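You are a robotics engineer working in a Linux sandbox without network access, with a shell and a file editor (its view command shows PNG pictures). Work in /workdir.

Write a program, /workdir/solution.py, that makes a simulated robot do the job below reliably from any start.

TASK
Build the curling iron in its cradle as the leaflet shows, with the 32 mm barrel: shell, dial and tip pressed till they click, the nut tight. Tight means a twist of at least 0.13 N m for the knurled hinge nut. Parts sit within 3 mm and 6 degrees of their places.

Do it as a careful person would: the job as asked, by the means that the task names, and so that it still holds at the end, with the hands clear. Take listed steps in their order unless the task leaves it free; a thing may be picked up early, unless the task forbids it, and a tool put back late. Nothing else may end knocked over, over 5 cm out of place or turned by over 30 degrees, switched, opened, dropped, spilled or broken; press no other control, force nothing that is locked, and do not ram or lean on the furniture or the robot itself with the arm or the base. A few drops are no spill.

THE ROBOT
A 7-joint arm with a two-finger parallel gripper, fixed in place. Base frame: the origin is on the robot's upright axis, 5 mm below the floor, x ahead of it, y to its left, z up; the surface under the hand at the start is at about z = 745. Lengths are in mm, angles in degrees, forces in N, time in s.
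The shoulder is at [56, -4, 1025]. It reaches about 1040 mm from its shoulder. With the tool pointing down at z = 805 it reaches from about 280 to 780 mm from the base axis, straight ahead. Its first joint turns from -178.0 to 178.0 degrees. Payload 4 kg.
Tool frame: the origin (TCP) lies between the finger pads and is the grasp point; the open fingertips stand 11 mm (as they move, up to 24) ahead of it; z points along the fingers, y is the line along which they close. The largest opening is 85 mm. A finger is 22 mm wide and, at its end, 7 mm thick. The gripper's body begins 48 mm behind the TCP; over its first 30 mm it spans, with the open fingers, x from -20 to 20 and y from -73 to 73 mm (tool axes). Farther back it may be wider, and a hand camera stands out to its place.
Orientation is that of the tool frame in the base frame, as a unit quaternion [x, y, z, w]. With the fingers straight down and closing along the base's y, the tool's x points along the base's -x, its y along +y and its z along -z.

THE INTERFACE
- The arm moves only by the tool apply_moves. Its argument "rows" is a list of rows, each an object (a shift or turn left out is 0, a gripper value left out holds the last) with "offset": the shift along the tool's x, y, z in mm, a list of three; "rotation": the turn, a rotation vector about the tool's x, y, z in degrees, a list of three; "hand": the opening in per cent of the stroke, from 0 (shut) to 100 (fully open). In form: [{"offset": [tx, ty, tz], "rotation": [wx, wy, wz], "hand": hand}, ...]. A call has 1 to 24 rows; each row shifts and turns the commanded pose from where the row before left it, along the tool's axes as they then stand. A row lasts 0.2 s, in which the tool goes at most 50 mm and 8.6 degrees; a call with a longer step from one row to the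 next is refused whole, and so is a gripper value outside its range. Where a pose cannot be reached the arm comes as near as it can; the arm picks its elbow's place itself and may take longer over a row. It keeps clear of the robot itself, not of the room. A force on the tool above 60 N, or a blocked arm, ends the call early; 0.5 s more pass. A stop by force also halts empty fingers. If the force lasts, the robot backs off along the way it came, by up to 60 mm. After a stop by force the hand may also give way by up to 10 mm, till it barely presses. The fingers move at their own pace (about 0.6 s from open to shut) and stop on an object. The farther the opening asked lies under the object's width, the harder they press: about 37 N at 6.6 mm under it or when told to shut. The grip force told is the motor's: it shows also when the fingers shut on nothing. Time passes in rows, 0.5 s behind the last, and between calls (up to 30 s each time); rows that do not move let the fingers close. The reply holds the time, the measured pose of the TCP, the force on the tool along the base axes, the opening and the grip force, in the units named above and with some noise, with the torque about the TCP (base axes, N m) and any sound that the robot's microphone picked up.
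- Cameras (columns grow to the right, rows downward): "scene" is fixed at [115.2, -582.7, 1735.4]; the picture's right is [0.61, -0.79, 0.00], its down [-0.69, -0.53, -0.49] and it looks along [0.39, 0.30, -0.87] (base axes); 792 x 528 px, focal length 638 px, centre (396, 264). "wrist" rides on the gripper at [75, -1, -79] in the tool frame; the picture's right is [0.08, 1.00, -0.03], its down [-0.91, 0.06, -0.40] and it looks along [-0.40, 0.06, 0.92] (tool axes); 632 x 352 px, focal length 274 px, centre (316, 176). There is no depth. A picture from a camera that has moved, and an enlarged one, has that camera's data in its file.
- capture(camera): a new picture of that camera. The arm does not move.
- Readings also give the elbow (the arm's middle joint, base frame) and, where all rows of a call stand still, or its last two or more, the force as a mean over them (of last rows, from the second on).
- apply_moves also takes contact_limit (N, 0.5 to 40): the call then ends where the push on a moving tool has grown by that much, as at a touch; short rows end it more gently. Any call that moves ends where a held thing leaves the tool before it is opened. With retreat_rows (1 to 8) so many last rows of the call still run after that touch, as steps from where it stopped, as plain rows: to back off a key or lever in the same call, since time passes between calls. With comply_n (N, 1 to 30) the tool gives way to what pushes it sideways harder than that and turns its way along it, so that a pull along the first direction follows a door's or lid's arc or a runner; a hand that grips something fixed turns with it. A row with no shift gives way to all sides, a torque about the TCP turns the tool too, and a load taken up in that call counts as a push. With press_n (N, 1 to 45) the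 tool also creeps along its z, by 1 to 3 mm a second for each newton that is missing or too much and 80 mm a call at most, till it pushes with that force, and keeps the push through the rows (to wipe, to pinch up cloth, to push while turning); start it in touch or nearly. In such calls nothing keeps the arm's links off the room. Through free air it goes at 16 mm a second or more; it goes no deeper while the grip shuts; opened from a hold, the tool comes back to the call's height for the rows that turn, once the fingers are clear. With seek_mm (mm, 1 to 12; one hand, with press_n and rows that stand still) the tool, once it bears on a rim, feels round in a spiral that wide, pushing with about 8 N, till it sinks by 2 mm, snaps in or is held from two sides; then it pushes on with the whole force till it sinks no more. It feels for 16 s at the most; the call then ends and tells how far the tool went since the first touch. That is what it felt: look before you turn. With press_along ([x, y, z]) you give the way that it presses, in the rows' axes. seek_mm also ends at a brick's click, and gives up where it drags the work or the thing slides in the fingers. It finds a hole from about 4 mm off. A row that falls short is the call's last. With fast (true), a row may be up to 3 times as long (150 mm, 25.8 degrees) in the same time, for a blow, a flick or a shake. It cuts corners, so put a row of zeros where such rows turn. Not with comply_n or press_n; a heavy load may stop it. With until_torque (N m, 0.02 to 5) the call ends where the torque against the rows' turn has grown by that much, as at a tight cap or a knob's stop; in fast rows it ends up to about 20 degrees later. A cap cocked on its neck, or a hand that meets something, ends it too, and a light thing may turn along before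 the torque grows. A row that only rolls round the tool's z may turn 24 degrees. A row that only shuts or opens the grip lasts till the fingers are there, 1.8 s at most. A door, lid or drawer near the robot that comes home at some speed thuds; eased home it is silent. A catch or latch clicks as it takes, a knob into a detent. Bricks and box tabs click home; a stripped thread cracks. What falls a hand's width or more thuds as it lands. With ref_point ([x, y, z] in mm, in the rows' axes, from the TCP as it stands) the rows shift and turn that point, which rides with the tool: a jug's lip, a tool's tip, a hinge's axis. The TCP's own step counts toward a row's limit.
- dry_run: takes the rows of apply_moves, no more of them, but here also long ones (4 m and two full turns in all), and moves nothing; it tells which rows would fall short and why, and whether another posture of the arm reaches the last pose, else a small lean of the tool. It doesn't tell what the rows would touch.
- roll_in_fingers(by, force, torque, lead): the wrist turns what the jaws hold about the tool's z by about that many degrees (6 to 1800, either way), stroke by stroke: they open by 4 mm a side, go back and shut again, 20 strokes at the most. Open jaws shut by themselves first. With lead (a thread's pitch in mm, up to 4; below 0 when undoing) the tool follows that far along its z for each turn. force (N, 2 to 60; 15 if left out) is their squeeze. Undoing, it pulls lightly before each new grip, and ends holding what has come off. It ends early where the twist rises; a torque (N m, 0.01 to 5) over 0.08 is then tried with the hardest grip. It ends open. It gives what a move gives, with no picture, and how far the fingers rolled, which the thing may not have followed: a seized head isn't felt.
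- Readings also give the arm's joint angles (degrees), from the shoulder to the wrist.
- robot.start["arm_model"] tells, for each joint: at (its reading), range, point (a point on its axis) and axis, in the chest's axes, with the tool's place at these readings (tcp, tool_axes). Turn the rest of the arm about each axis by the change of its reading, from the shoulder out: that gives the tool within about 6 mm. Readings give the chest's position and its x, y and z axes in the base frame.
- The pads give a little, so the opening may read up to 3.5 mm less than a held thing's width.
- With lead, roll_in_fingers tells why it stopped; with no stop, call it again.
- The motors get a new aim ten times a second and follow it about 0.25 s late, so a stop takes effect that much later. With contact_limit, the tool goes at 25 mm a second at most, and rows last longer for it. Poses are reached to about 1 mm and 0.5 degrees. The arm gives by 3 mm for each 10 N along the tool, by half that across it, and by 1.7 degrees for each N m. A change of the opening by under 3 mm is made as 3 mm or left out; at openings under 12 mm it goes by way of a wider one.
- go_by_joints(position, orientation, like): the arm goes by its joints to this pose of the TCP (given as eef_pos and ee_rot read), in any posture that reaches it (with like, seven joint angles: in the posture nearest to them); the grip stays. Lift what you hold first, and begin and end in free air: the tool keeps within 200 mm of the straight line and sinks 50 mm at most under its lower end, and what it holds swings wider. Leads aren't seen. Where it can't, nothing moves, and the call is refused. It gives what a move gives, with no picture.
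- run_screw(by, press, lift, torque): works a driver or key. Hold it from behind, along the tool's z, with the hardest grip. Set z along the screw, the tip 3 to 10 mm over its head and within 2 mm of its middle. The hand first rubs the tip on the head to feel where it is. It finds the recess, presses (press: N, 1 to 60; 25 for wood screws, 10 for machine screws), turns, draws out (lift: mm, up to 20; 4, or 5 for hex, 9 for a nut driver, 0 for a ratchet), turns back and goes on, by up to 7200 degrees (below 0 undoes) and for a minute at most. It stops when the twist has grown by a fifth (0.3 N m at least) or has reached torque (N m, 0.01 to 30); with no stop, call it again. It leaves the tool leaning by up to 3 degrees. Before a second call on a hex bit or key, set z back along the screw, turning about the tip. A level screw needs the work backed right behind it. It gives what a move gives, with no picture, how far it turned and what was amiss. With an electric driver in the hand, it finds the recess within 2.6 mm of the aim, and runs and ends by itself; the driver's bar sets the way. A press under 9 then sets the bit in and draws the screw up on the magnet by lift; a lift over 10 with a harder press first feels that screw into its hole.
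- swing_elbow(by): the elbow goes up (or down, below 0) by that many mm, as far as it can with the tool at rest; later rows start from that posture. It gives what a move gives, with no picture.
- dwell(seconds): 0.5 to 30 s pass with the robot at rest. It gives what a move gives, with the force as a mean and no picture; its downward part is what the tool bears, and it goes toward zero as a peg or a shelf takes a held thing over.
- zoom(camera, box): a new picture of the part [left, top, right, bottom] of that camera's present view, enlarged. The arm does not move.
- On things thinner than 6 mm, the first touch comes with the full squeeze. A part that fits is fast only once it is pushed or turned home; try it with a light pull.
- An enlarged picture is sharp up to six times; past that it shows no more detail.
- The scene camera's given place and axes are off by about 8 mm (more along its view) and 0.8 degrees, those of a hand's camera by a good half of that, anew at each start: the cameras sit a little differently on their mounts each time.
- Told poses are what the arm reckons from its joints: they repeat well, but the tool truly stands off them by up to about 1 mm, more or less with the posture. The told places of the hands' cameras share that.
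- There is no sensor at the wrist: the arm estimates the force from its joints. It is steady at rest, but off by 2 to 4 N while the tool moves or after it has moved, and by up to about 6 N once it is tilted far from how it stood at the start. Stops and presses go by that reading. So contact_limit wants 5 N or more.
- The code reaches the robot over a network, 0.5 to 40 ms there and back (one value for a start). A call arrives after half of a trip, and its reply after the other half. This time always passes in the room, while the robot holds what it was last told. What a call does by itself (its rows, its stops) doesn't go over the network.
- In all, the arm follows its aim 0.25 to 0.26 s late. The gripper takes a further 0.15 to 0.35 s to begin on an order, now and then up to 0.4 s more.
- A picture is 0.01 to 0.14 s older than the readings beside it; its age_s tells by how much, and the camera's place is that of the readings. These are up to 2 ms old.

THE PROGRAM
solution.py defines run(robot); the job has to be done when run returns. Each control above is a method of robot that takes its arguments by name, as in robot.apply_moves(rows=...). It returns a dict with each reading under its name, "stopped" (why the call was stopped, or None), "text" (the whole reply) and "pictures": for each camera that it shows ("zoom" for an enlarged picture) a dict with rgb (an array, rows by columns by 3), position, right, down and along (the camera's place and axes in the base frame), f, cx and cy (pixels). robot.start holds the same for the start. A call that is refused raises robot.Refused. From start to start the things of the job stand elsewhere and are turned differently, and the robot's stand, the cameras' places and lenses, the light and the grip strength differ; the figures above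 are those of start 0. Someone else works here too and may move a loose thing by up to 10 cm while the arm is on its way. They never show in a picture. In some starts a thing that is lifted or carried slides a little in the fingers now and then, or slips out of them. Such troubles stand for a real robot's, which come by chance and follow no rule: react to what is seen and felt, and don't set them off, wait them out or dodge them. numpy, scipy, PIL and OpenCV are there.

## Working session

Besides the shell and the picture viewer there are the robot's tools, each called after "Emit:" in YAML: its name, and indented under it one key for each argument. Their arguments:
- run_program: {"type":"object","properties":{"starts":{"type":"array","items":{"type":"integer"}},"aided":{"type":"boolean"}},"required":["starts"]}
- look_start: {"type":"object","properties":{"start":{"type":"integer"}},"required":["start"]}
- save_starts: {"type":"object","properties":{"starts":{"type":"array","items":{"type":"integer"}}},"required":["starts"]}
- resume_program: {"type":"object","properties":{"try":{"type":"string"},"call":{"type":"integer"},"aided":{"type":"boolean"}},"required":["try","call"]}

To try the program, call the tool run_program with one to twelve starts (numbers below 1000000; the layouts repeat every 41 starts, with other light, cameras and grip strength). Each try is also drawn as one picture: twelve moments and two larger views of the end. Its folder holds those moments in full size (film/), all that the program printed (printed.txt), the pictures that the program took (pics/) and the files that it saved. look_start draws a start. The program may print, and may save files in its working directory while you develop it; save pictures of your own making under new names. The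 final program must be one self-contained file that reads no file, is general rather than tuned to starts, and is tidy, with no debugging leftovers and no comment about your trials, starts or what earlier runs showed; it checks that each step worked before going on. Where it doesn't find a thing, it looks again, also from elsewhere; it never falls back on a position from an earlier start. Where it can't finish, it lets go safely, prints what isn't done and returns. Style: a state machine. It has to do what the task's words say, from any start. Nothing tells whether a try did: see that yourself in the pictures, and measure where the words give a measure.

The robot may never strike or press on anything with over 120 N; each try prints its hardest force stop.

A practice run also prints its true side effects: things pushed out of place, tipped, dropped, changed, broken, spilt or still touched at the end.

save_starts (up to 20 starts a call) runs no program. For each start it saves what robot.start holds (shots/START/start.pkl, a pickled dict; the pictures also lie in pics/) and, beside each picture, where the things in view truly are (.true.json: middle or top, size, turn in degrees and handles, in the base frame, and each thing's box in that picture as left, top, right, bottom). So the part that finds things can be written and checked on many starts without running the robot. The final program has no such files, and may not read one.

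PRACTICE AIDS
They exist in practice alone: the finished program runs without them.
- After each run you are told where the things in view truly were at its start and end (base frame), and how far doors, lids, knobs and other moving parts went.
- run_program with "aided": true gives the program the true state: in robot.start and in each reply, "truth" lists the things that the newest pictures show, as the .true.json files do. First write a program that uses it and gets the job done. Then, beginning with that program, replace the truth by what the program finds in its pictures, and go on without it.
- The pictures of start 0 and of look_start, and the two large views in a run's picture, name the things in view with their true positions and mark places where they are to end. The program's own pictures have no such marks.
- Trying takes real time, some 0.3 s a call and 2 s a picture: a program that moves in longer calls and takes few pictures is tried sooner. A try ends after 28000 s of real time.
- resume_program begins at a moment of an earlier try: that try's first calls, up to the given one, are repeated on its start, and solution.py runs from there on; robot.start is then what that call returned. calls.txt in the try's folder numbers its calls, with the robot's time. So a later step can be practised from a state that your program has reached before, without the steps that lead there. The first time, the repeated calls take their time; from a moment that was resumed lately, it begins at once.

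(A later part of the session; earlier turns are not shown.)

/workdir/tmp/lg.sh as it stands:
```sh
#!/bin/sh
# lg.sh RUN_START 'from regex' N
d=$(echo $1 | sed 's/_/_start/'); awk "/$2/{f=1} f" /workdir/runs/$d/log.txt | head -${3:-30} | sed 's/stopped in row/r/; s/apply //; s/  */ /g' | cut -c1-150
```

Emit:
run_program:
  starts: [179,180,181,182,183,184,185,186]
  aided: true

```text
start 179: the program ran to its end; ended at 769 s after 664 calls; force stops 0; side effects: none; picture: runs/054_start179/film.png
truly, at the start (base frame, mm): lower handle shell middle [487.0, -670.0, 764.0], turned 99.0 degrees; medium barrel middle [701.0, 15.0, 756.0], turned 59.0 degrees; control board middle [317.0, -489.0, 758.0], turned -141.0 degrees; cord swivel middle [285.0, -371.0, 749.0], turned 149.0 degrees; power button middle [609.0, -74.0, 749.0], turned 27.0 degrees; iron clamp middle [412.0, -185.0, 753.0], turned 51.0 degrees; upper handle shell middle [372.0, -579.0, 748.0], turned -105.0 degrees; heat dial middle [165.0, -465.0, 747.0], turned 140.0 degrees; knurled hinge nut middle [654.0, -256.0, 747.0], turned 159.0 degrees; cool tip middle [619.0, 97.0, 755.0], turned 164.0 degrees
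truly, at the end (base frame, mm): lower handle shell middle [503.0, -362.0, 781.0], turned -125.0 degrees; medium barrel middle [585.0, -244.0, 774.0], turned -126.0 degrees; cord swivel middle [446.0, -444.0, 774.0], turned -125.0 degrees; iron clamp middle [412.0, -185.0, 753.0], turned 51.0 degrees; upper handle shell middle [495.0, -374.0, 783.0], turned -125.0 degrees; heat dial middle [419.0, -396.0, 759.0], turned 58.0 degrees; knurled hinge nut middle [654.0, -256.0, 747.0], turned 159.0 degrees; cool tip middle [619.0, 97.0, 755.0], turned 164.0 degrees; thin barrel middle [639.0, 37.0, 755.0], turned 55.0 degrees
511 dial carry: stopped in row 16: the held thing left the tool; the commanded pose is now the measured one
588 dial look_for_part: the dial is not in sight
663 dial look_for_part: the dial is not in sight
664 dial Not done: dial, clamp, nut, tip.
cpu 56

start 180: the program ran to its end; ended at 1085 s after 840 calls; force stops 0; side effects: none; picture: runs/054_start180/film.png
truly, at the start (base frame, mm): lower handle shell middle [609.0, -425.0, 771.0], turned 73.0 degrees; medium barrel middle [690.0, 47.0, 763.0], turned 58.0 degrees; control board middle [329.0, -458.0, 764.0], turned -147.0 degrees; cord swivel middle [301.0, -235.0, 755.0], turned -120.0 degrees; power button middle [474.0, 34.0, 756.0], turned -74.0 degrees; iron clamp middle [448.0, -209.0, 760.0], turned -125.0 degrees; upper handle shell middle [437.0, -710.0, 755.0], turned -39.0 degrees; heat dial middle [371.0, -174.0, 754.0], turned 40.0 degrees; knurled hinge nut middle [323.0, -370.0, 754.0], turned -93.0 degrees; cool tip middle [572.0, 182.0, 762.0], turned 152.0 degrees
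truly, at the end (base frame, mm): lower handle shell middle [505.0, -342.0, 788.0], turned -121.0 degrees; medium barrel middle [579.0, -218.0, 781.0], turned -128.0 degrees; cord swivel middle [455.0, -428.0, 780.0], turned -120.0 degrees; iron clamp middle [525.0, -276.0, 790.0], turned -121.0 degrees; upper handle shell middle [498.0, -354.0, 789.0], turned -120.0 degrees; heat dial middle [514.0, -328.0, 805.0], turned -120.0 degrees; knurled hinge nut middle [550.0, -266.0, 809.0], turned -33.0 degrees; cool tip middle [630.0, -133.0, 781.0], turned -46.0 degrees
637 clamp check: the clamp does not sit as it should
840  The curling iron is built.
cpu 56

start 181: the program ran to its end; ended at 915 s after 667 calls; force stops 0; side effects: none; picture: runs/054_start181/film.png
truly, at the start (base frame, mm): lower handle shell middle [456.0, -531.0, 760.0], turned -96.0 degrees; medium barrel middle [586.0, 138.0, 752.0], turned 71.0 degrees; control board middle [638.0, -521.0, 753.0], turned -8.0 degrees; cord swivel middle [223.0, -525.0, 744.0], turned -70.0 degrees; power button middle [292.0, -212.0, 745.0], turned 90.0 degrees; iron clamp middle [386.0, -189.0, 749.0], turned -101.0 degrees; upper handle shell middle [320.0, -406.0, 744.0], turned -5.0 degrees; heat dial middle [593.0, -208.0, 742.0], turned -87.0 degrees; knurled hinge nut middle [403.0, 32.0, 742.0], turned 73.0 degrees; cool tip middle [420.0, 121.0, 751.0], turned 177.0 degrees; thin barrel middle [519.0, 166.0, 750.0], turned 67.0 degrees; thick barrel middle [691.0, 148.0, 754.0], turned 55.0 degrees; leaflet middle [755.0, -182.0, 868.0], turned -103.0 degrees
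truly, at the end (base frame, mm): lower handle shell middle [517.0, -267.0, 777.0], turned -103.0 degrees; medium barrel middle [550.0, -127.0, 770.0], turned 169.0 degrees; cord swivel middle [495.0, -364.0, 769.0], turned -103.0 degrees; power button middle [508.0, -310.0, 782.0], turned 167.0 degrees; iron clamp middle [516.0, -198.0, 779.0], turned -104.0 degrees; upper handle shell middle [514.0, -281.0, 778.0], turned -103.0 degrees; heat dial middle [521.0, -252.0, 794.0], turned -103.0 degrees; knurled hinge nut middle [537.0, -181.0, 798.0], turned 151.0 degrees; cool tip middle [574.0, -30.0, 769.0], turned -24.0 degrees
275 swivel approach: the swivel is no longer where it was
667  The curling iron is built.
cpu 58

start 182: the program ran to its end; ended at 928 s after 671 calls; force stops 0; side effects: none; picture: runs/054_start182/film.png
truly, at the start (base frame, mm): lower handle shell middle [353.0, -728.0, 765.0], turned 11.0 degrees; medium barrel middle [708.0, -10.0, 757.0], turned 51.0 degrees; control board middle [227.0, -471.0, 759.0], turned -144.0 degrees; cord swivel middle [288.0, -372.0, 750.0], turned -16.0 degrees; power button middle [525.0, 18.0, 750.0], turned 141.0 degrees; iron clamp middle [427.0, -213.0, 754.0], turned -118.0 degrees; upper handle shell middle [204.0, -637.0, 749.0], turned -50.0 degrees; heat dial middle [318.0, -516.0, 748.0], turned -101.0 degrees; knurled hinge nut middle [585.0, 98.0, 748.0], turned 171.0 degrees; cool tip middle [680.0, 112.0, 756.0], turned 170.0 degrees; leaflet middle [633.0, -471.0, 874.0], turned -136.0 degrees
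truly, at the end (base frame, mm): lower handle shell middle [455.0, -387.0, 782.0], turned -126.0 degrees; medium barrel middle [540.0, -271.0, 775.0], turned -138.0 degrees; cord swivel middle [397.0, -467.0, 774.0], turned -126.0 degrees; power button middle [430.0, -423.0, 787.0], turned -167.0 degrees; iron clamp middle [481.0, -323.0, 784.0], turned -127.0 degrees; upper handle shell middle [447.0, -398.0, 784.0], turned -126.0 degrees; cool tip middle [598.0, -190.0, 775.0], turned 175.0 degrees; leaflet middle [633.0, -471.0, 874.0], turned -136.0 degrees
671  The curling iron is built.
cpu 53

start 183: the program ran to its end; ended at 988 s after 694 calls; force stops 0; side effects: none; picture: runs/054_start183/film.png
truly, at the start (base frame, mm): lower handle shell middle [405.0, -754.0, 761.0], turned -53.0 degrees; medium barrel middle [507.0, -104.0, 753.0], turned 57.0 degrees; control board middle [330.0, -575.0, 754.0], turned 42.0 degrees; cord swivel middle [9.0, -465.0, 745.0], turned 109.0 degrees; power button middle [326.0, -142.0, 746.0], turned -45.0 degrees; iron clamp middle [299.0, -95.0, 750.0], turned 62.0 degrees; upper handle shell middle [121.0, -448.0, 745.0], turned -120.0 degrees; heat dial middle [505.0, 96.0, 743.0], turned -130.0 degrees; knurled hinge nut middle [236.0, -591.0, 743.0], turned 151.0 degrees; cool tip middle [452.0, 58.0, 752.0], turned 178.0 degrees; leaflet middle [558.0, -534.0, 869.0], turned -126.0 degrees
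truly, at the end (base frame, mm): lower handle shell middle [300.0, -440.0, 778.0], turned -129.0 degrees; medium barrel middle [390.0, -327.0, 771.0], turned -158.0 degrees; cord swivel middle [239.0, -517.0, 770.0], turned -129.0 degrees; power button middle [273.0, -475.0, 783.0], turned 6.0 degrees; iron clamp middle [329.0, -378.0, 780.0], turned -129.0 degrees; upper handle shell middle [292.0, -451.0, 779.0], turned -128.0 degrees; heat dial middle [311.0, -428.0, 795.0], turned -128.0 degrees; knurled hinge nut middle [355.0, -371.0, 799.0], turned 173.0 degrees; cool tip middle [453.0, -249.0, 771.0], turned -52.0 degrees
694  The curling iron is built.
cpu 57

start 184: the program ran to its end; ended at 949 s after 664 calls; force stops 0; side effects: none; picture: runs/054_start184/film.png
truly, at the start (base frame, mm): lower handle shell middle [376.0, -597.0, 767.0], turned -77.0 degrees; medium barrel middle [686.0, 31.0, 759.0], turned 62.0 degrees; control board middle [544.0, -389.0, 760.0], turned 77.0 degrees; cord swivel middle [256.0, -468.0, 751.0], turned -40.0 degrees; power button middle [171.0, -467.0, 752.0], turned 105.0 degrees; iron clamp middle [410.0, -171.0, 756.0], turned -93.0 degrees; upper handle shell middle [177.0, -575.0, 751.0], turned -125.0 degrees; heat dial middle [585.0, -76.0, 750.0], turned -83.0 degrees; knurled hinge nut middle [708.0, 176.0, 750.0], turned 101.0 degrees; cool tip middle [583.0, 200.0, 758.0], turned 172.0 degrees
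truly, at the end (base frame, mm): lower handle shell middle [484.0, -344.0, 784.0], turned -122.0 degrees; medium barrel middle [559.0, -221.0, 777.0], turned -136.0 degrees; cord swivel middle [432.0, -427.0, 776.0], turned -122.0 degrees; power button middle [461.0, -381.0, 789.0], turned 163.0 degrees; iron clamp middle [504.0, -279.0, 786.0], turned -122.0 degrees; upper handle shell middle [476.0, -355.0, 785.0], turned -122.0 degrees; heat dial middle [492.0, -330.0, 801.0], turned -122.0 degrees; knurled hinge nut middle [530.0, -269.0, 805.0], turned 159.0 degrees; cool tip middle [612.0, -136.0, 777.0], turned -103.0 degrees
664  The curling iron is built.
cpu 51

start 185: the program ran to its end; ended at 1032 s after 744 calls; force stops 0; side effects: none; picture: runs/054_start185/film.png
truly, at the start (base frame, mm): lower handle shell middle [301.0, -772.0, 768.0], turned -147.0 degrees; medium barrel middle [649.0, -16.0, 760.0], turned 43.0 degrees; control board middle [399.0, -532.0, 761.0], turned 55.0 degrees; cord swivel middle [240.0, -503.0, 752.0], turned 177.0 degrees; power button middle [402.0, -202.0, 753.0], turned -142.0 degrees; iron clamp middle [273.0, -223.0, 757.0], turned -111.0 degrees; upper handle shell middle [107.0, -655.0, 752.0], turned -152.0 degrees; heat dial middle [543.0, 61.0, 750.0], turned 48.0 degrees; knurled hinge nut middle [23.0, -552.0, 750.0], turned 138.0 degrees; cool tip middle [563.0, 145.0, 759.0], turned 137.0 degrees
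truly, at the end (base frame, mm): lower handle shell middle [426.0, -387.0, 785.0], turned -126.0 degrees; medium barrel middle [511.0, -271.0, 778.0], turned -173.0 degrees; cord swivel middle [368.0, -467.0, 777.0], turned -126.0 degrees; power button middle [401.0, -423.0, 790.0], turned -88.0 degrees; iron clamp middle [452.0, -323.0, 787.0], turned -127.0 degrees; upper handle shell middle [418.0, -398.0, 786.0], turned -126.0 degrees; heat dial middle [436.0, -374.0, 802.0], turned -126.0 degrees; knurled hinge nut middle [478.0, -316.0, 806.0], turned -166.0 degrees; cool tip middle [570.0, -190.0, 778.0], turned -43.0 degrees
744  The curling iron is built.
cpu 56

start 186: the program ran to its end; ended at 1064 s after 786 calls; force stops 0; side effects: none; picture: runs/054_start186/film.png
truly, at the start (base frame, mm): lower handle shell middle [283.0, -767.0, 759.0], turned 1.0 degrees; medium barrel middle [587.0, -122.0, 752.0], turned 59.0 degrees; control board middle [112.0, -587.0, 753.0], turned -134.0 degrees; cord swivel middle [28.0, -514.0, 744.0], turned -87.0 degrees; power button middle [283.0, -607.0, 744.0], turned 38.0 degrees; iron clamp middle [268.0, -350.0, 748.0], turned -108.0 degrees; upper handle shell middle [166.0, -723.0, 743.0], turned 57.0 degrees; heat dial middle [492.0, 4.0, 742.0], turned 177.0 degrees; knurled hinge nut middle [516.0, 82.0, 742.0], turned -61.0 degrees; cool tip middle [566.0, 46.0, 750.0], turned 162.0 degrees
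truly, at the end (base frame, mm): lower handle shell middle [354.0, -470.0, 776.0], turned -130.0 degrees; medium barrel middle [447.0, -360.0, 769.0], turned -139.0 degrees; cord swivel middle [291.0, -545.0, 769.0], turned -130.0 degrees; iron clamp middle [384.0, -409.0, 778.0], turned -131.0 degrees; upper handle shell middle [345.0, -481.0, 778.0], turned -130.0 degrees; heat dial middle [365.0, -458.0, 793.0], turned -131.0 degrees; knurled hinge nut middle [411.0, -403.0, 798.0], turned -10.0 degrees; cool tip middle [512.0, -284.0, 769.0], turned -34.0 degrees
786  The curling iron is built.
cpu 65
```

View /workdir/runs/054_start179/film.png

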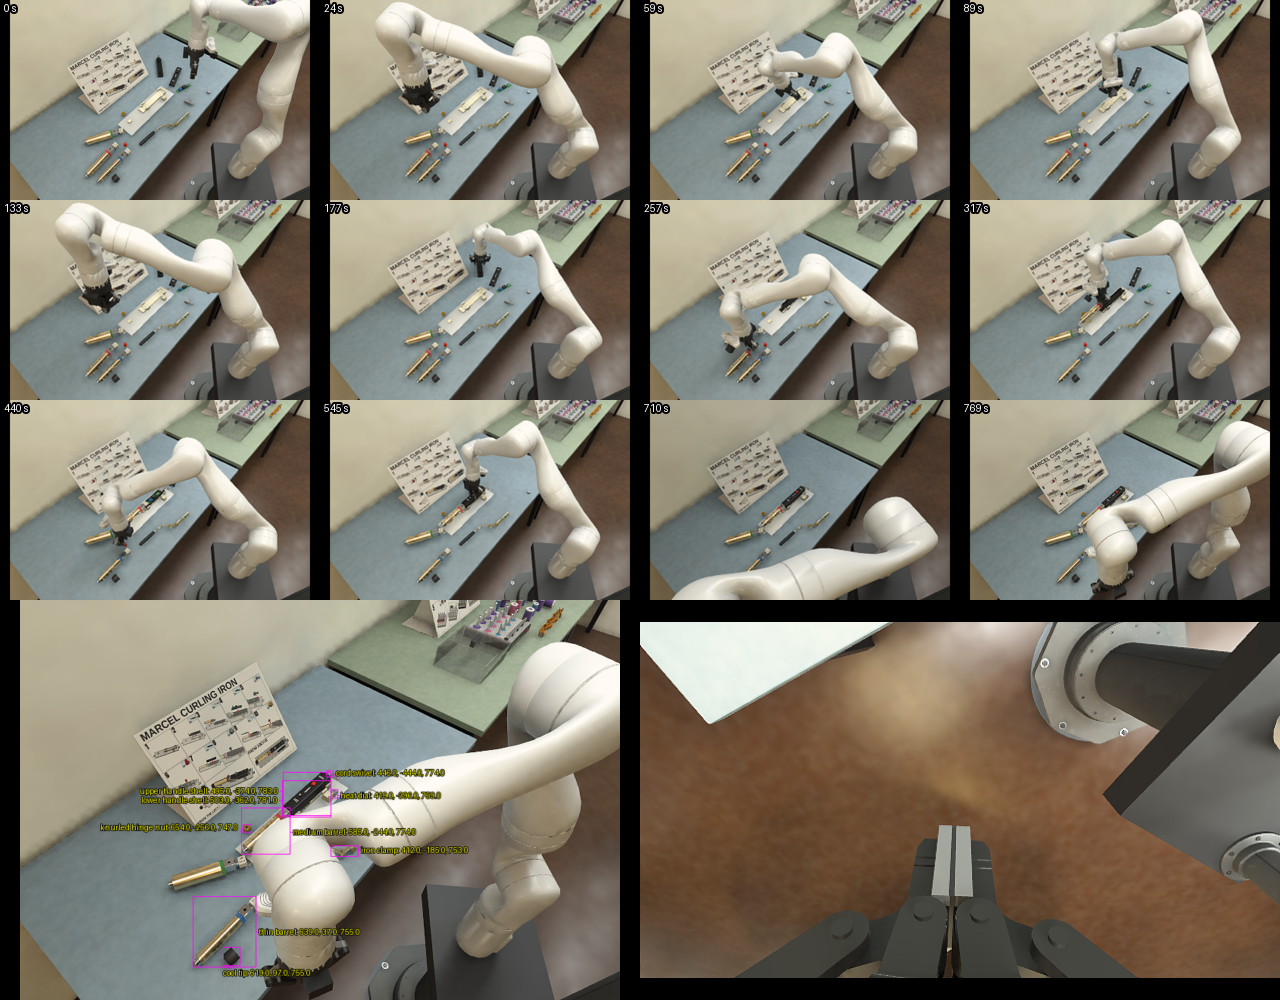

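```bash
cd /workdir && cat src/find.py; sed -n '/def cradle_shape/,/^def /p' src/models.py
```

```text
# ---------------------------------------------------------------- finding things on the table

BLACK, RED, BRASS, GREEN, BLUE, GREY = range(6)


def colours(rgb, span):
    """How much each pixel looks like each of the six colours; black is what is dark and narrower than the span."""
    r, g, b = np.log(rgb + 12).transpose(2, 0, 1)
    light = np.maximum(np.maximum(r, g), b)
    tint = light - np.minimum(np.minimum(r, g), b)
    dark = cv2.morphologyEx(light, cv2.MORPH_CLOSE, np.ones((span, span))) - light
    signs = [np.minimum(dark - .4, .6 - tint), r - g - .2, np.minimum(g - b - .1, .2 + r - g),
             np.minimum(g - r - .15, g - b), np.minimum(b - r - .3, b - g - .1), np.minimum(.45 - tint, .8 - dark)]
    return np.clip(np.stack(signs) * 4, 0, 1)


def table_outline(shots, cradle):
    """The outline of the table's top: of the largest patch that has the colour seen round the cradle."""
    x, y = np.meshgrid(np.arange(-400, 1200, 10.), np.arange(-1200, 900, 10.))
    ground = np.c_[x.ravel(), y.ravel(), np.full(x.size, cradle[2, 3])]
    weights = np.array([shot.shows(ground) / norm(ground - shot.cam[:3, 3]) ** 4 for shot in shots])[..., None]
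    seen = np.array([shot.sample(shot.project(ground.reshape(*x.shape, 3)), 2).reshape(-1, 3) for shot in shots])
    r, g, b = np.log((weights * seen).sum(0) / (weights.sum(0) + 1e-20) + 12).T
    tint = np.c_[r - g, b - g, g / 5]
    near = abs(CRADLE.shape.distance(apply(inv(cradle), ground)) - 40) < 30
    alike = np.uint8(norm(tint - np.median(tint[near], 0)) < .11).reshape(x.shape)
    patches = cv2.connectedComponents(cv2.morphologyEx(alike, cv2.MORPH_OPEN, np.ones((3, 3))))[1].ravel()
    return cv2.convexHull(np.float32(ground[patches == np.bincount(patches[patches > 0]).argmax(), :2]))


class Chart:
    """What a set of shots shows over a part of the table: colours and level edges, height by height."""

    CELL = 2        # mm
    RIM = 50        # cells of blank margin round a layer
    SPAN = 440      # how far from its camera a shot is used

    def __init__(self, shots, table, outline, corner, size):
        self.shots, self.table, self.outline, self.corner = shots, table, outline, np.array(corner, float)
        self.cells = tuple(int(s / self.CELL) for s in size)
        self.views, self.layers = [self._from_above(shot) for shot in shots], {}

    def _from_above(self, shot):
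        """The colours, edges and weight that a shot gives to the table round its camera, as whole numbers."""
        eye = shot.cam[:3, 3]
        x, y = np.meshgrid(*[np.arange(-self.SPAN, self.SPAN, self.CELL)] * 2)
        ground = np.dstack([x + eye[0], y + eye[1], 0 * x + self.table])
        rgb = shot.sample(shot.project(ground), .5)
        slope = [cv2.Sobel(np.log(rgb + 12), -1, i, 1 - i) for i in (1, 0)]
        edge = np.sum((slope[0] + 1j * slope[1]) ** 2, 2)
        edge /= cv2.dilate(abs(edge), np.ones((3, 3))) + .06
        sparse = ground[2::4, 2::4]
        steep = (eye[2] - self.table) / norm(sparse - eye)
        weight = shot.shows(sparse.reshape(-1, 3)).reshape(steep.shape) * steep ** 3
        weight = cv2.resize(cv2.erode(np.float32(1000 * weight), np.ones((3, 3))), x.shape)
        return eye, [np.int16(channel * weight) for channel in (*colours(rgb, 29), edge.real, edge.imag, 1)]

    def layer(self, height, step):
        """Six colours and eight directions of edges at one height, in per cent and in cells of the step."""
        if (height, step) not in self.layers:
            total = np.zeros((9, *self.cells[::-1]), np.int16)
            for eye, channels in self.views:
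                scale = 1 - height / (eye[2] - self.table)
                warp = np.c_[scale * np.eye(2), (eye[:2] - scale * self.SPAN - self.corner) / self.CELL]
                for plane, channel in zip(total, channels):
                    plane += cv2.warpAffine(channel, warp, self.cells)
            k, weight = step // self.CELL, np.float32(total[-1] + 200) / 100
            *tints, real, imag = [cv2.GaussianBlur(c / weight, (0, 0), .55 * k)[::k, ::k] for c in total[:-1]]
            edges = (k ** .6 * (real * np.cos(a) + imag * np.sin(a)) for a in np.arange(8) * np.pi / 4)
            self.layers[height, step] = [np.pad(np.int8(np.clip(c, -127, 127).round()), self.RIM) for c in chain(tints, edges)]
        return self.layers[height, step]

    def candidates(self, thing, taken=(), count=7):
        """The likeliest poses of a thing that stands upright on the table, where no (shape, pose) is taken."""
        eye = 1e5 * Z
        P, D = thing.shape.edges(eye)
        level = np.flatnonzero((abs(D[:, 2]) < .5) & ~thing.shape.hides(P, eye) & (P[:, 2] < 100))
        level = level[::max(1, len(level) // 70)]
        radius = norm(P[:, :2]).max()
        step = 2 if radius < 60 else 4 if radius < 200 else 6
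        rim = self.RIM
        tints, spots = zip(*thing.colours)
        points = np.vstack([P[level], spots])
        layers = [self.layer(int(round(z / 3 / step) * 3 * step), step) for z in points[:, 2]]
        ny, nx = np.array(layers[0][0].shape) - 2 * rim
        best, best_yaw = np.zeros((2, ny, nx), np.float32)
        for yaw in np.arange(0, 360, 360 if thing.round else np.degrees(1.4 * step / radius)):
            bins = 6 + np.round((heading(D[level].T) + 90 + yaw) / 22.5).astype(int) % 8
            cells = np.round(apply(flat(yaw=yaw), points)[:, :2] / step).astype(int) + rim
            sums = np.zeros((2, ny, nx), np.int16)
            for layer, channel, (x, y) in zip(layers, [*bins, *tints], cells):
                sums[int(channel < 6)] += layer[channel][y:y + ny, x:x + nx]
            score = sums[0] / np.float32(100 * len(level)) * (sums[1] / np.float32(100 * len(tints)) + .15)
            best_yaw[score > best] = yaw
            best = np.maximum(best, score)
        if self.outline is not None:
            best *= cv2.fillConvexPoly(0 * best + .4, np.int32((self.outline - self.corner) / step), 1)
        found = []
        while best.max() > .03 and len(found) < count * (1 if any(fit.share > .55 for _, fit in found) else 3):
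            y, x = np.unravel_index(best.argmax(), best.shape)
            T = flat(*self.corner + step * np.array([x, y]), self.table, best_yaw[y, x])
            if not covered(thing, T, taken):
                fit = match(self.shots, thing, [T @ flat(yaw=yaw) for yaw in thing.flips])
                found.append((best[y, x] * fit.share ** 2, fit))
            cv2.circle(best, (int(x), int(y)), 7, -1, -1)
        return [fit.pose for _, fit in sorted(found, key=lambda pair: -pair[0])]


def covered(thing, T, taken):
    """Whether much of a thing at this pose would lie in or under one of the taken (shape, pose)."""
    cloud = apply(T, thing.shape.cloud)
    cloud = (cloud + np.r_[cloud.mean(0)[:2], cloud[:, 2].min()] * (.1, .1, 2)) / (1.1, 1.1, 3)
    for shape, K in taken:
        local = apply(inv(K), cloud)
        if np.mean(shape.hides(local, 1e4 * K[2, :3]) | (shape.distance(local) < 0)) > .3:
            return True
    return False


def match(shots, thing, poses):
    """The best fit of a thing that rests within a few mm of one of these poses; the first is the likeliest."""
    shots = [s for s in shots if s.shows(apply(poses[0], thing.shape.cloud)).mean() > .15]
    shots = sorted(shots, key=lambda s: norm((s.cam - poses[0])[:3, 3]) / s.f)[:3]
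    fits = []
    for T in poses:
        level = flat(*T[:3, 3], heading(T[:, 0]))
        turn = 0 if thing.spins(T) else 280 / max(16, norm(thing.shape.hull[:, :2]).max())
        T = search(shots, thing.shape, T, (7, 6, 0, 0, 0, turn), level)
        fit = refine(shots, thing.shape, T, (3, 3, .2, 0, 0, turn), level)
        fits.append(fit._replace(share=fit.share * min(1, fit.count / 80)))
    return max(fits, key=lambda fit: .3 * np.log(fit.count * fit.share + 1)
               - (1 - fit.share) * (1 + .15 * (fit is not fits[0]) + .35 * (tilt(fit.pose) > 20)))


def by_pointer(shot, T):
    """The dial's pose, turned so that the dark line on its top points along its -x."""
    angles = np.arange(0, 360, .5)
    rays = np.c_[np.cos(np.radians(angles)), np.sin(np.radians(angles)), 0 * angles]
    points = rays[:, None] * np.linspace(4, 8.5, 12)[:, None] + 14 * Z
    light = shot.sample(shot.project(apply(T, points)), 1).mean((1, 2))
    dip = np.roll(light, 30) + np.roll(light, -30) - 2 * light
    dip = sum(np.roll(dip, k) for k in range(-8, 9))
    line, rough = pointer_shape(), T @ flat(yaw=angles[dip.argmax()] + 180)
    fine = refine([shot], line, rough, (1, 1, 0, 0, 0, 10), widths=(.6, .3, .2)).pose
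    return T @ flat(yaw=heading((inv(T) @ fine)[:, 0]))

def cradle_shape():
    s = Shape(3).box(-170, 199.4, -65.6, 39.4, 0, 8).box(-28.4, 170.2, -18.5, 18.5, 8, 16.8)
    for k in (-1, 1):
        guide(s, 3.6, 25.6, k * 18.35, k * 24.5, 30)
        guide(s, 145.8, 167.6, k * 18.35, k * 24.5, 30)
        guide(s, 114.85, 134.7, k * 9.9 - 44, k * 13.4 - 44, 40.2)
        s.box(-7, -1, k * 12.1, k * 19.9, 16.8, 27.5)
    guide(s, -18.5, 18.5, 170, 176.2, 24.6, axis=1)
    s.box(114.85, 134.7, -53.9, -34.1, 8, 30).box(-125.7, -105.9, -7.75, 7.75, 8, 17)
    return s.box(-192, -170, -24.5, -1.7, 0, 3.6).box(199.4, 221.4, -24.5, -1.7, 0, 3.6)


def stud(shape):
```

```bash
cd /workdir && for f in $(grep -l "left the tool" runs/0[2-9]*/printed.txt); do echo "$f: $(grep 'left the tool' $f | cut -c1-50 | tr '\n' ';') -> $(grep -E 'built|Not done|not done|Still' $f | cut -c1-60)"; done; ls -d runs/0[2-9]*_start* | wc -l; cat src/vision.py | sed -n 1,330p
```

```text
runs/032_start9/printed.txt: 476 dial carry: stopped in row 8: the held thing l; -> 522 dial Not done: dial, clamp, nut, tip
runs/035_start50/printed.txt: 447 dial carry: stopped in row 6: the held thing l; -> 
runs/036_start50/printed.txt: stopped in row 1: the held thing left the tool; th; -> 
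runs/039_start50/printed.txt: 498 dial look_for_part: stopped in row 6: the held; -> 
runs/044_start89/printed.txt: 445 upper shell carry: stopped in row 17: the held; -> 
runs/054_start179/printed.txt: 511 dial carry: stopped in row 16: the held thing ; -> 664 dial Not done: dial, clamp, nut, tip.
120

# ---------------------------------------------------------------- shapes

class Shape:
    """A rigid thing as convex solids with their edges, for matching against pictures."""

    def __init__(self, spacing=2.0):
        self.spacing = spacing
        self.solids, self.cones, self.corners = [], [], []
        self.points, self.tangents, self.sides = [], [], []
        self.ready = False

    def _edge(self, a, b, n1, n2):
        length = norm(b - a)
        if length > 1.4:
            n = max(1, int(length / self.spacing + .37))
            self.points += list(a + np.outer((np.arange(n) + .5) / n, b - a))
            self.tangents += [(b - a) / length] * n
            self.sides += [(n1, n2)] * n

    def prism(self, outline, lo, hi, axis=2, at=np.eye(4), edges=True):
        """A convex outline, drawn out from lo to hi along one axis."""
        ends = [apply(at, np.insert(np.array(outline, float), axis, h, 1)) for h in (lo, hi)]
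        up, middle = at[:3, axis], ends[0].mean(0)
        normals = np.cross(np.roll(ends[0], -1, 0) - ends[0], up)
        normals /= norm(normals)[:, None]
        normals *= np.sign((ends[0][0] - middle) @ normals[0])
        planes = [np.r_[n, n @ p] for n, p in zip(normals, ends[0])]
        self.solids.append(np.array(planes + [np.r_[-up, -up @ ends[0][0]], np.r_[up, up @ ends[1][0]]]))
        self.corners += [*ends[0], *ends[1]]
        for i in range(len(normals) if edges else 0):
            self._edge(ends[0][i], ends[1][i], normals[i], normals[i - 1])
            for end, n in zip(ends, (-up, up)):
                self._edge(end[i - 1], end[i], normals[i - 1], n)
        return self

    def box(self, x0, x1, y0, y1, z0, z1, **more):
        x0, x1, y0, y1 = *sorted((x0, x1)), *sorted((y0, y1))
        return self.prism([(x0, y0), (x1, y0), (x1, y1), (x0, y1)], z0, z1, **more)

    def ring(self, centre, axis, radius):
        """A circle that shows on a surface, such as the rim of a hole."""
        u, v = across(np.array(axis, float))
        n = max(12, int(2 * np.pi * radius / self.spacing + .37))
        for a in np.arange(n) * 2 * np.pi / n:
            self.points.append(np.array(centre) + radius * (np.cos(a) * u + np.sin(a) * v))
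            self.tangents.append(np.cos(a) * v - np.sin(a) * u)
            self.sides.append((np.zeros(3), np.zeros(3)))
        return self

    def line(self, *points):
        """A chain of edges that show on a surface."""
            self._edge(np.array(a, float), np.array(b, float), np.zeros(3), np.zeros(3))
        return self

    def mark(self, x0, x1, y0, y1, z):
        return self.line((x0, y0, z), (x1, y0, z), (x1, y1, z), (x0, y1, z), (x0, y0, z))

    def lathe(self, origin, axis, profile, rims=True):
        """A turned solid; the profile lists (distance along the axis, radius)."""
        origin, axis = np.array(origin, float), np.array(axis, float) / norm(axis)
        u, v = across(axis)
        a = np.arange(12) * np.pi / 6
        radial = np.outer(np.cos(a), u) + np.outer(np.sin(a), v)
        for (h0, r0), (h1, r1) in zip(profile, profile[1:]):
            if h1 > h0:
                normals = radial * (h1 - h0) + axis * (r0 - r1)
                normals /= norm(normals)[:, None]
                foot = origin + h0 * axis
                offsets = np.sum(normals * (foot + .965 * r0 * radial), 1)
                caps = [np.r_[-axis, -axis @ foot], np.r_[axis, axis @ foot + h1 - h0]]
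                self.solids.append(np.vstack([np.c_[normals, offsets], caps]))
                self.cones.append((origin, axis, h0, r0, h1, r1))
        for h, r in profile:
            self.corners += list(origin + h * axis + r * radial)
            if rims:
                self.ring(origin + h * axis, axis, r)
        return self

    def rod(self, a, b, radius):
        d = np.subtract(b, a)
        return self.lathe(a, d, [(0, radius), (norm(d), radius)], rims=False)

    def _finish(self):
        """Pack the solids, and drop edges that lie in a flat joint of two of them."""
        self.planes = np.tile([0., 0, 0, 1e6], (len(self.solids), max(map(len, self.solids)), 1))
        for slot, planes in zip(self.planes, self.solids):
            slot[:len(planes)] = planes
        self.corners, self.ready = np.array(self.corners), True
        self.points, self.tangents = np.reshape(self.points, (-1, 3)), np.reshape(self.tangents, (-1, 3))
        n1, n2 = np.reshape(self.sides, (-1, 2, 3)).transpose(1, 0, 2)
        lean = np.sum(n1 * n2, 1)[:, None]
        back1, back2 = n2 - lean * n1, n1 - lean * n2
        beyond = [self.distance(self.points + .2 * d) < 0 for d in (back1 - .5 * n1, back2 - .5 * n2, n1 + n2)]
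        self.keep = ~((beyond[0] ^ beyond[1]) & ~beyond[2]) & (lean[:, 0] < .9)

    @property
    def hull(self):
        """The corners of all solids."""
        if not self.ready:
            self._finish()
        return self.corners

    @cached_property
    def cloud(self):
        """Points on all corners and along the edges."""
        return np.vstack([self.hull, self.edges(1e4 * (Z + .01))[0][::3]])

    def distance(self, P):
        """How far these points lie outside the shape, at least; below 0 they lie inside."""
        if not self.ready:
            self._finish()
        beyond = P @ self.planes[..., :3].reshape(-1, 3).T - self.planes[..., 3].ravel()
        return beyond.reshape(len(P), *self.planes.shape[:2]).max(2).min(1)

    def hides(self, P, eye):
        """Which of these points the shape hides from the eye (all in the shape's frame)."""
        if not self.ready:
            self._finish()
        N = self.planes[..., :3].reshape(-1, 3).astype(np.float32)
        room = (self.planes[..., 3].ravel() - .12 - N @ eye).astype(np.float32)
        rate = (P - eye).astype(np.float32) @ N.T
        rate[rate == 0] = 1e-9
        t = (room / rate).reshape(len(P), *self.planes.shape[:2])
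        leaving = (rate > 0).reshape(t.shape)
        return (np.where(leaving, 0, t).max(2) < np.where(leaving, t, 1).min(2)).any(1)

    def edges(self, eye):
        """Points and directions of all sharp edges and of the outlines seen from the eye."""
        if not self.ready:
            self._finish()
        P, D = [self.points[self.keep]], [self.tangents[self.keep]]
        for origin, axis, h0, r0, h1, r1 in self.cones:
            h = (eye - origin) @ axis
            u = eye - origin - h * axis
            c = (r0 + (r1 - r0) * (h - h0) / (h1 - h0)) / max(norm(u), 1e-6)
            if abs(c) < .95:
                u /= norm(u)
                n = max(1, int((h1 - h0) / self.spacing + .37))
                for side in (-1, 1):
                    w = c * u + side * np.sqrt(1 - c * c) * np.cross(axis, u)
                    a, b = origin + h0 * axis + r0 * w, origin + h1 * axis + r1 * w
                    P.append(a + np.outer((np.arange(n) + .5) / n, b - a))
                    D.append(np.tile((b - a) / norm(b - a), (n, 1)))
        return np.vstack(P), np.vstack(D)


def across(axis):
    u = np.cross(axis, (1, 0, 0) if abs(axis[0]) < .8 else (0, 1, 0))
    u /= norm(u)
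    return u, np.cross(axis, u)


# ---------------------------------------------------------------- pictures and matching

def camera_of(picture):
    axes = np.array([picture['right'], picture['down'], picture['along']]).T
    return pose(picture['position'], Rotation.from_matrix(axes).as_matrix())


class Shot:
    """A picture with its camera; `hiders` lists (shape, pose) of what may stand in the way."""

    def __init__(self, picture, fix=np.eye(4), hiders=()):
        self.rgb = np.asarray(picture['rgb'])
        self.told = camera_of(picture)
        self.cam = self.told @ fix
        self.f, self.centre = picture['f'], np.array([picture['cx'], picture['cy']]) - .5
        self.size = np.array(self.rgb.shape[1::-1])
        self.hiders = list(hiders)

    def project(self, P):
        Q = apply(inv(self.cam), P)
        return self.centre + self.f * Q[..., :2] / np.maximum(Q[..., 2:], 1)

    def shows(self, P, margin=3):
        uv = self.project(P)
        seen = (uv > margin).all(1) & (uv < self.size - 1 - margin).all(1)
        for shape, T in self.hiders:
            seen[seen] = ~shape.hides(apply(inv(T), P[seen]), apply(inv(T), self.cam[:3, 3]))
        return seen

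    def sample(self, uv, blur):
        """The colours at these pixels, in the picture blurred by so many pixels."""
        where = np.float32(uv).reshape(-1, *uv.shape[-2:])
        picture = cv2.GaussianBlur(np.float32(self.rgb), (0, 0), blur)
        return cv2.remap(picture, where, None, cv2.INTER_LINEAR, borderMode=cv2.BORDER_REPLICATE).reshape(*uv.shape[:-1], 3)


class Edges:
    """The visible edge points of a shape in one shot, and the contrast found across each of them.

    Offsets are in mm at the point's distance. `grad` is the offset's change for a shift of the point.
    """

    def __init__(self, shot, shape, T, reach, most=600):
        eye = apply(inv(T), shot.cam[:3, 3])
        P, D = shape.edges(eye)
        index = np.flatnonzero(shot.shows(apply(T, P)))
        index = index[::max(1, len(index) // (2 * most))]
        index = index[~shape.hides(P[index], eye)]
        ray = P[index] - eye
        index = index[norm(np.cross(ray, D[index])) > .2 * norm(ray)]
        self.index, self.n = index, len(index)
        self.P, D = apply(T, P[index]), D[index] @ T[:3, :3].T
        self.uv = shot.project(self.P)
        along = shot.project(self.P + .1 * D) - self.uv
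        along /= norm(along)[:, None]
        self.normal = along[:, ::-1] * (1, -1)
        Q = apply(inv(shot.cam), self.P)
        self.grad = np.c_[self.normal, -np.sum(self.normal * Q[:, :2], 1) / Q[:, 2]] @ shot.cam[:3, :3].T
        self.scale = shot.f / Q[:, 2]
        self.pixel = 1 / np.median(self.scale) if self.n else 1.
        self.step = max(self.pixel / 2, reach / 24)
        self.half = int(np.ceil(max(reach, 5 * self.pixel) / self.step)) + 2
        self.rise = self.contrast = np.zeros((self.n, 2 * self.half + 1), np.float32)
        if self.n:
            s = np.arange(-self.half - 1, self.half + 2) * self.step
            uv = self.uv[:, None] + (self.normal * self.scale[:, None])[:, None] * s[:, None]
            blur = max(.5, .7 * self.step / self.pixel)
            side_by_side = [uv + k * max(1, blur) * along[:, None] for k in (-2.4, -1.2, 0, 1.2, 2.4)]
            line = shot.sample(np.array(side_by_side), blur).mean(0)
            self.rise = norm(line[:, 2:] - line[:, :-2]) / np.sqrt(line[:, 1:-1].mean(2) + 15)
            self.contrast = self.rise / max(2.5 * np.percentile(self.rise, 30), .12)

    def jacobian(self, frame):
        """Offsets per mm and per degree of the shape's motion along and about the frame's axes."""
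        turn = np.cross(self.P - frame[:3, 3], self.grad) * np.pi / 180
        return np.c_[self.grad @ frame[:3, :3], turn @ frame[:3, :3]]

    def peaks(self):
        """The contrast where it stands out from its surroundings, scaled to 0..1."""
        around = cv2.blur(self.contrast, (9, 1), borderType=cv2.BORDER_REPLICATE)
        return np.maximum(self.contrast - around, 0) / (self.contrast + 1.5)

    def nearest(self, expected, width):
        """The best edge near the expected offset of each point: its offset, its weight, and if it plainly lies there."""
        c = self.contrast
        left, mid, right = c[:, :-2], c[:, 1:-1], c[:, 2:]
        top = (mid >= left) & (mid > right) & (mid > 1)
        fraction = .5 * (left - right) / np.where(top, left - 2 * mid + right, -1e9)
        offset = (np.arange(1 - self.half, self.half) + fraction) * self.step
        worth = top * mid / (mid + 3) * np.exp(-.5 * ((offset - np.reshape(expected, (-1, 1))) / width) ** 2)
        best = np.arange(self.n), worth.argmax(1)
        met = (worth[best] > .2) & (abs(offset[best] - expected) < .28 + 1.2 * self.pixel) & (self.rise[:, 1:-1][best] > .33)
        return offset[best], worth[best], met


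def search(shots, shape, T, ranges, frame=None):
    """The pose, within the six ranges about the frame's axes, at which most edges are met."""
    frame = T if frame is None else frame
    ranges = np.array(ranges, float)
    lever = np.r_[1, 1, 1, [norm(np.ptp(shape.hull, axis=0)) / 2 * np.pi / 180] * 3]
    reach = min(norm((ranges * lever)[:3]) + (ranges * lever)[3:].max(), 30)
    sets = [e for e in (Edges(s, shape, T, reach, 400 // len(shots)) for s in shots) if e.n]
    if not sets:
        return T
    step = 1.3 * np.mean([e.step for e in sets])
    while np.prod(2 * np.ceil(ranges * lever / step) + 1) > 30000:
        step *= 1.1
    axes = [np.linspace(-r, r, 2 * int(np.ceil(r * k / step)) + 1) for r, k in zip(ranges, lever)]
    grid = np.stack(np.meshgrid(*axes), -1).reshape(-1, 6).astype(np.float32)
    total = np.zeros(len(grid))
    for e in sets:
        worth = cv2.GaussianBlur(e.peaks(), (7, 1), .5 * step / e.step)
        worth[:, [0, -1]] = 0
        for row, J in zip(worth, (e.jacobian(frame) / e.step).astype(np.float32)):
            total += row.take((grid @ J + e.half + .5).astype(np.int32), mode='clip')
    return moved(T, frame, grid[total.argmax()].astype(float))


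Fit = namedtuple('Fit', 'pose share count information')


def refine(shots, shape, T, free, frame=None, prior=None, widths=(1.2, .6, .3)):
    """Pull the pose onto the nearest edges. `free` tells how far it may stray from the prior on each axis.

    Gives the pose, the share of the edge points that were met, their count, and how firmly they hold it.
    """
    frame = T if frame is None else frame
    prior = T if prior is None else prior
    H = hold = np.diag(1 / np.maximum(free, 1e-4) ** 2)
    for width in widths:
        sets = [e for e in (Edges(s, shape, T, 3 * width + 1) for s in shots) if e.n]
        if sum(e.n for e in sets) < 8:
            return Fit(T, 0., 0, hold)
        off, d = change(prior, T, frame), np.zeros(6)
        for _ in range(5):
            H, g, met = hold.copy(), -hold @ off, []
            for e in sets:
                J = e.jacobian(frame)
                offset, worth, there = e.nearest(J @ d, max(width, 1.3 * e.pixel))
                weight = worth / (.3 + e.pixel) ** 2
                H += (J.T * weight) @ J
                g += (J.T * weight) @ offset
                met.append(there)
            d = np.linalg.solve(H, g)
        T, met = moved(T, frame, d), np.concatenate(met)
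    return Fit(T, met.mean(), len(met), H)


def calibrate(shots, shape, T, fix):
    """How the camera truly sits on the hand, from shots of one level thing taken from all sides.

    Gives the thing's pose, the camera's correction and the share of edge points that were met.
    """
    def misfit(v):
        true = moved(T, T, np.r_[v[6:9], 0, 0, v[9]])
        rows = [weight @ change(fit.pose, moved(true, shot.cam, -v[:6]), T)
                for shot, fit, weight in zip(shots, fits, weights)]
        return np.r_[np.ravel(rows), (change(np.eye(4), fix) + v[:6]) / (6, 6, 6, .6, .6, .6)]

    for reach in (12, 3, 0):
        fits = []
        for shot in shots:
            shot.cam = shot.told @ fix
            start = search([shot], shape, T, reach * np.array([1, 1, .7, 0, 0, .1])) if reach else T
            fits.append(refine([shot], shape, start, (9, 9, 9, 1, 1, 1), T))
        spreads = [np.linalg.inv(fit.information) + np.diag([.3, .3, .3, .03, .03, .03]) ** 2 for fit in fits]
        weights = [np.linalg.cholesky(np.linalg.inv(spread)).T for spread in spreads]
        v = least_squares(misfit, np.zeros(10), loss='soft_l1', f_scale=2).x
        T, fix = moved(T, T, np.r_[v[6:9], 0, 0, v[9]]), fix @ pose(v[:3], rot(v[3:6]))
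    return T, fix, np.median([fit.share for fit in fits])
```

```bash
cd /workdir && tmp/lg.sh 054_179 'APPROACH dial' 32; sed -n '/def dial_shape/,/^def /p;/def nut_shape/,/^def /p;/def button_shape/,/^def /p' src/models.py; sed -n '503,514p' runs/054_start179/calls.txt | cut -c1-200
```

```text
489 t561 cpu47 APPROACH dial 
 #89 sight dial 1 0.94 [ 0.27 -0.5 -0.05 -0. -0. -0. ]
494 t568 cpu48 APPROACH dial 
 #90 sight dial 1 0.98 [ 0.55 -0.2 -0.05 -0. 0. -0. ]
 #91 sight dial 1 0.98 [-0.33 0.1 -0.06 -0. 0. -0. ]
503 t582 cpu48 TAKE dial polar [ 475. -77. 766. -143. 0. -0.] final True opening 36 width 21.5
 507 F [1.41, -1.15, 3.56] gap 21.6 
 #92 sight_held dial 1 1.00 [-0.43 -0.24 0. -0. -0. 0. ]
 #93 sight_held dial 1 0.99 [-0.9 -0.17 0.93 -0. 4.02 0. ]
510 t589 cpu48 CARRY dial 
 511 F [1.1, -1.0, 0.7] gap 0.0 r 16: the held thing left the tool; the commanded pose is now the measured one 
!! carry: r 16: the held thing left the tool; the commanded pose is now the measured one
511 t592 cpu48 RECOVER dial 
512 t594 cpu48 APPROACH dial 
512 t594 cpu48 LOOK_FOR_PART dial 
 #94 locate dial 1 0.42 [ 0.4 -9.44 10.4 33.48 -107.55 -107.55]
 #95 locate dial 1 0.43 [ 7.17 6.59 10.4 86.27 -30.23 -30.23]
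 #96 locate dial 1 0.13 [-1.44 -1.65 -0. -0. 0. 0. ]
 #97 locate dial 1 0.57 [ 10.88 -4.09 10.4 48.64 -94.52 -94.52]
 #98 locate dial 1 0.19 [ 5.5 -6.4 10.4 33.74 107.35 107.35]
 #99 locate dial 1 0.48 [-10.66 2.62 10.4 81.97 44.04 44.04]
!! look_for_part: the dial is not in sight
588 t682 cpu53 RECOVER dial 
588 t682 cpu53 APPROACH dial 
588 t682 cpu53 LOOK_FOR_PART dial 
 #100 locate dial 1 0.34 [ 0.15 -1.33 -0. -0. -0. 0. ]
 #101 locate dial 1 0.55 [ 0.98 -10.37 10.4 14.85 119.76 119.76]
 #102 locate dial 1 0.49 [ 9.23 -6.16 10.4 48.86 -94.31 -94.31]
 #103 locate dial 1 0.39 [ 7.45 1.82 10.4 79.5 -50.16 -50.16]
 #104 locate dial 1 0.65 [-7.88 5.53 10.4 82.25 43.27 43.27]
 #105 locate dial 1 0.26 [ 0.37 -0.18 0. 0. 0. -0. ]
!! look_for_part: the dial is not in sight
def button_shape():
    return Shape(1).lathe((0, 0, 0), Z, [(0, 9), (2.8, 9), (2.8, 5.9), (18, 5.9), (19, 4.9)]).ring((0, 0, 0), Z, 2.1)


def upper_shell_shape():
def dial_shape():
    return Shape(1).lathe((0, 0, 0), Z, [(0, 10.4), (14, 10.4)]).ring((0, 0, 0), Z, 3.2).ring((0, 0, 0), Z, 3.4)


def pointer_shape():
def nut_shape():
    s = Shape(1).lathe((0, 0, 0), Z, [(4.6, 11), (14, 10.65)]).ring((0, 0, 14), Z, 3.1)
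    return s.lathe((0, 0, 0), Z, [(0, 7), (4.6, 7)]).ring((0, 0, 0), Z, 3.1)


def tip_shape():
503 582.2 s zoom
504 583.0 s apply_moves
505 583.7 s apply_moves
506 585.5 s apply_moves
507 586.6 s apply_moves
508 587.6 s apply_moves
509 588.7 s dwell
510 588.8 s zoom
511 592.5 s apply_moves
512 593.6 s dwell
513 594.3 s apply_moves
514 596.7 s apply_moves
```

```bash
cd /workdir && cat tmp/q38.py tmp/res.py; cat tmp/v.py | head -40; ls runs/054_start179/pics | tail -50 | grep png | tr '\n' ' '
```

```text
exec(open('/workdir/tmp/d.py').read())
# offline: rank of the true place among the chart candidates; share of close-ups
from multiprocessing import Pool
def one(run):
    j=overview(run);b=j.bench;j.chart(j.overview[:1]);
    for s in j.overview: s.cam=s.told@j.arm.camera_fix
    b.outline=table_outline(j.overview,b.at[CRADLE]);c=j.chart(j.overview);at=dict(b.at);out=[]
    for t in PLAINEST_FIRST: b.at.pop(t,None)
    for t in PLAINEST_FIRST:
        T=j.true.get(t,at.get(t));C=c.candidates(t,b.others(t))
        r=[i for i,K in enumerate(C) if norm((t.middle(K)-t.middle(T))[:2,3])<(25 if t is SWIVEL else 12)]
        out.append(str(r[0]) if r else 'X');b.at[t]=T
    return run+' '+''.join(out)
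runs=[os.path.basename(d).replace('_start','_') for g in sys.argv[1:] for d in sorted(glob.glob('runs/'+g))]
cv2.setNumThreads(1)
print([t.name for t in PLAINEST_FIRST]);print(*Pool(2).map(one,runs),sep='; ')
# res.py RUN STATE PARTNAME [k] [extra files]: build a solution that resumes there
import sys,pickle,glob,os,base64,zlib
a=sys.argv[1].split('_');d=glob.glob('/workdir/runs/%03d_'%int(a[0])+('start'+a[1] if len(a)>1 else '*'))[0]
S=[s for s in pickle.load(open(d+'/snaps.pkl','rb')) if s['state']==sys.argv[2] and sys.argv[3] in (s['todo']+['end'])[0]]
rest=sys.argv[4:];k=int(rest.pop(0)) if rest and rest[0].lstrip('-').isdigit() else 0
S=S[k]
open('/workdir/tmp/_res.py','w').write("\nimport base64,zlib\nRESUME = pickle.loads(zlib.decompress(base64.b64decode(%r)))\n"%base64.b64encode(zlib.compress(pickle.dumps(S))))
os.system('/workdir/build.sh dev.py ../tmp/_res.py '+' '.join('../'+r for r in rest));print(os.path.basename(d),S['n'])
# v.py run pattern... [run pattern...]: overlays of logged fits
exec(open('/workdir/tmp/d.py').read())
ims=[]
for a in sys.argv[1:]:
    if re.fullmatch(r'\d\d\d_\d+',a): run=a;L=load_log(run);continue
    if re.fullmatch(r'[\d,]+',a): a='^('+a.replace(',','|')+'):'
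    for i,e in enumerate(L):
        key='%d:%s:%s'%(i,e['name'],e['tag'])
        if re.search(a,key):
            for m in e['shots']:
                s=load_shot(run,m);s.hiders+=[(BY[n].shape,K) for n,K in e['hiders']]
                ims.append(label(overlay(s,[(SH[e['name']],e['T'])]),run+' '+key+' %.2f'%e['share']))
print(len(ims));mont(ims[:12],'/workdir/tmp/a.png',3 if len(ims)>4 else 2,gain=False,w=int(os.environ.get('W',0)) or None)
625_wrist.png 629_zoom.png 632_zoom.png 636_zoom.png 640_wrist.png 643_wrist.png 647_wrist.png 650_zoom.png 653_zoom.png 656_zoom.png 663_wrist.png 667_wrist.png 670_wrist.png 673_wrist.png 678_wrist.png 681_wrist.png 684_wrist.png 687_wrist.png 690_wrist.png 693_wrist.png 697_wrist.png 702_wrist.png 707_zoom.png 710_zoom.png 713_zoom.png 
```

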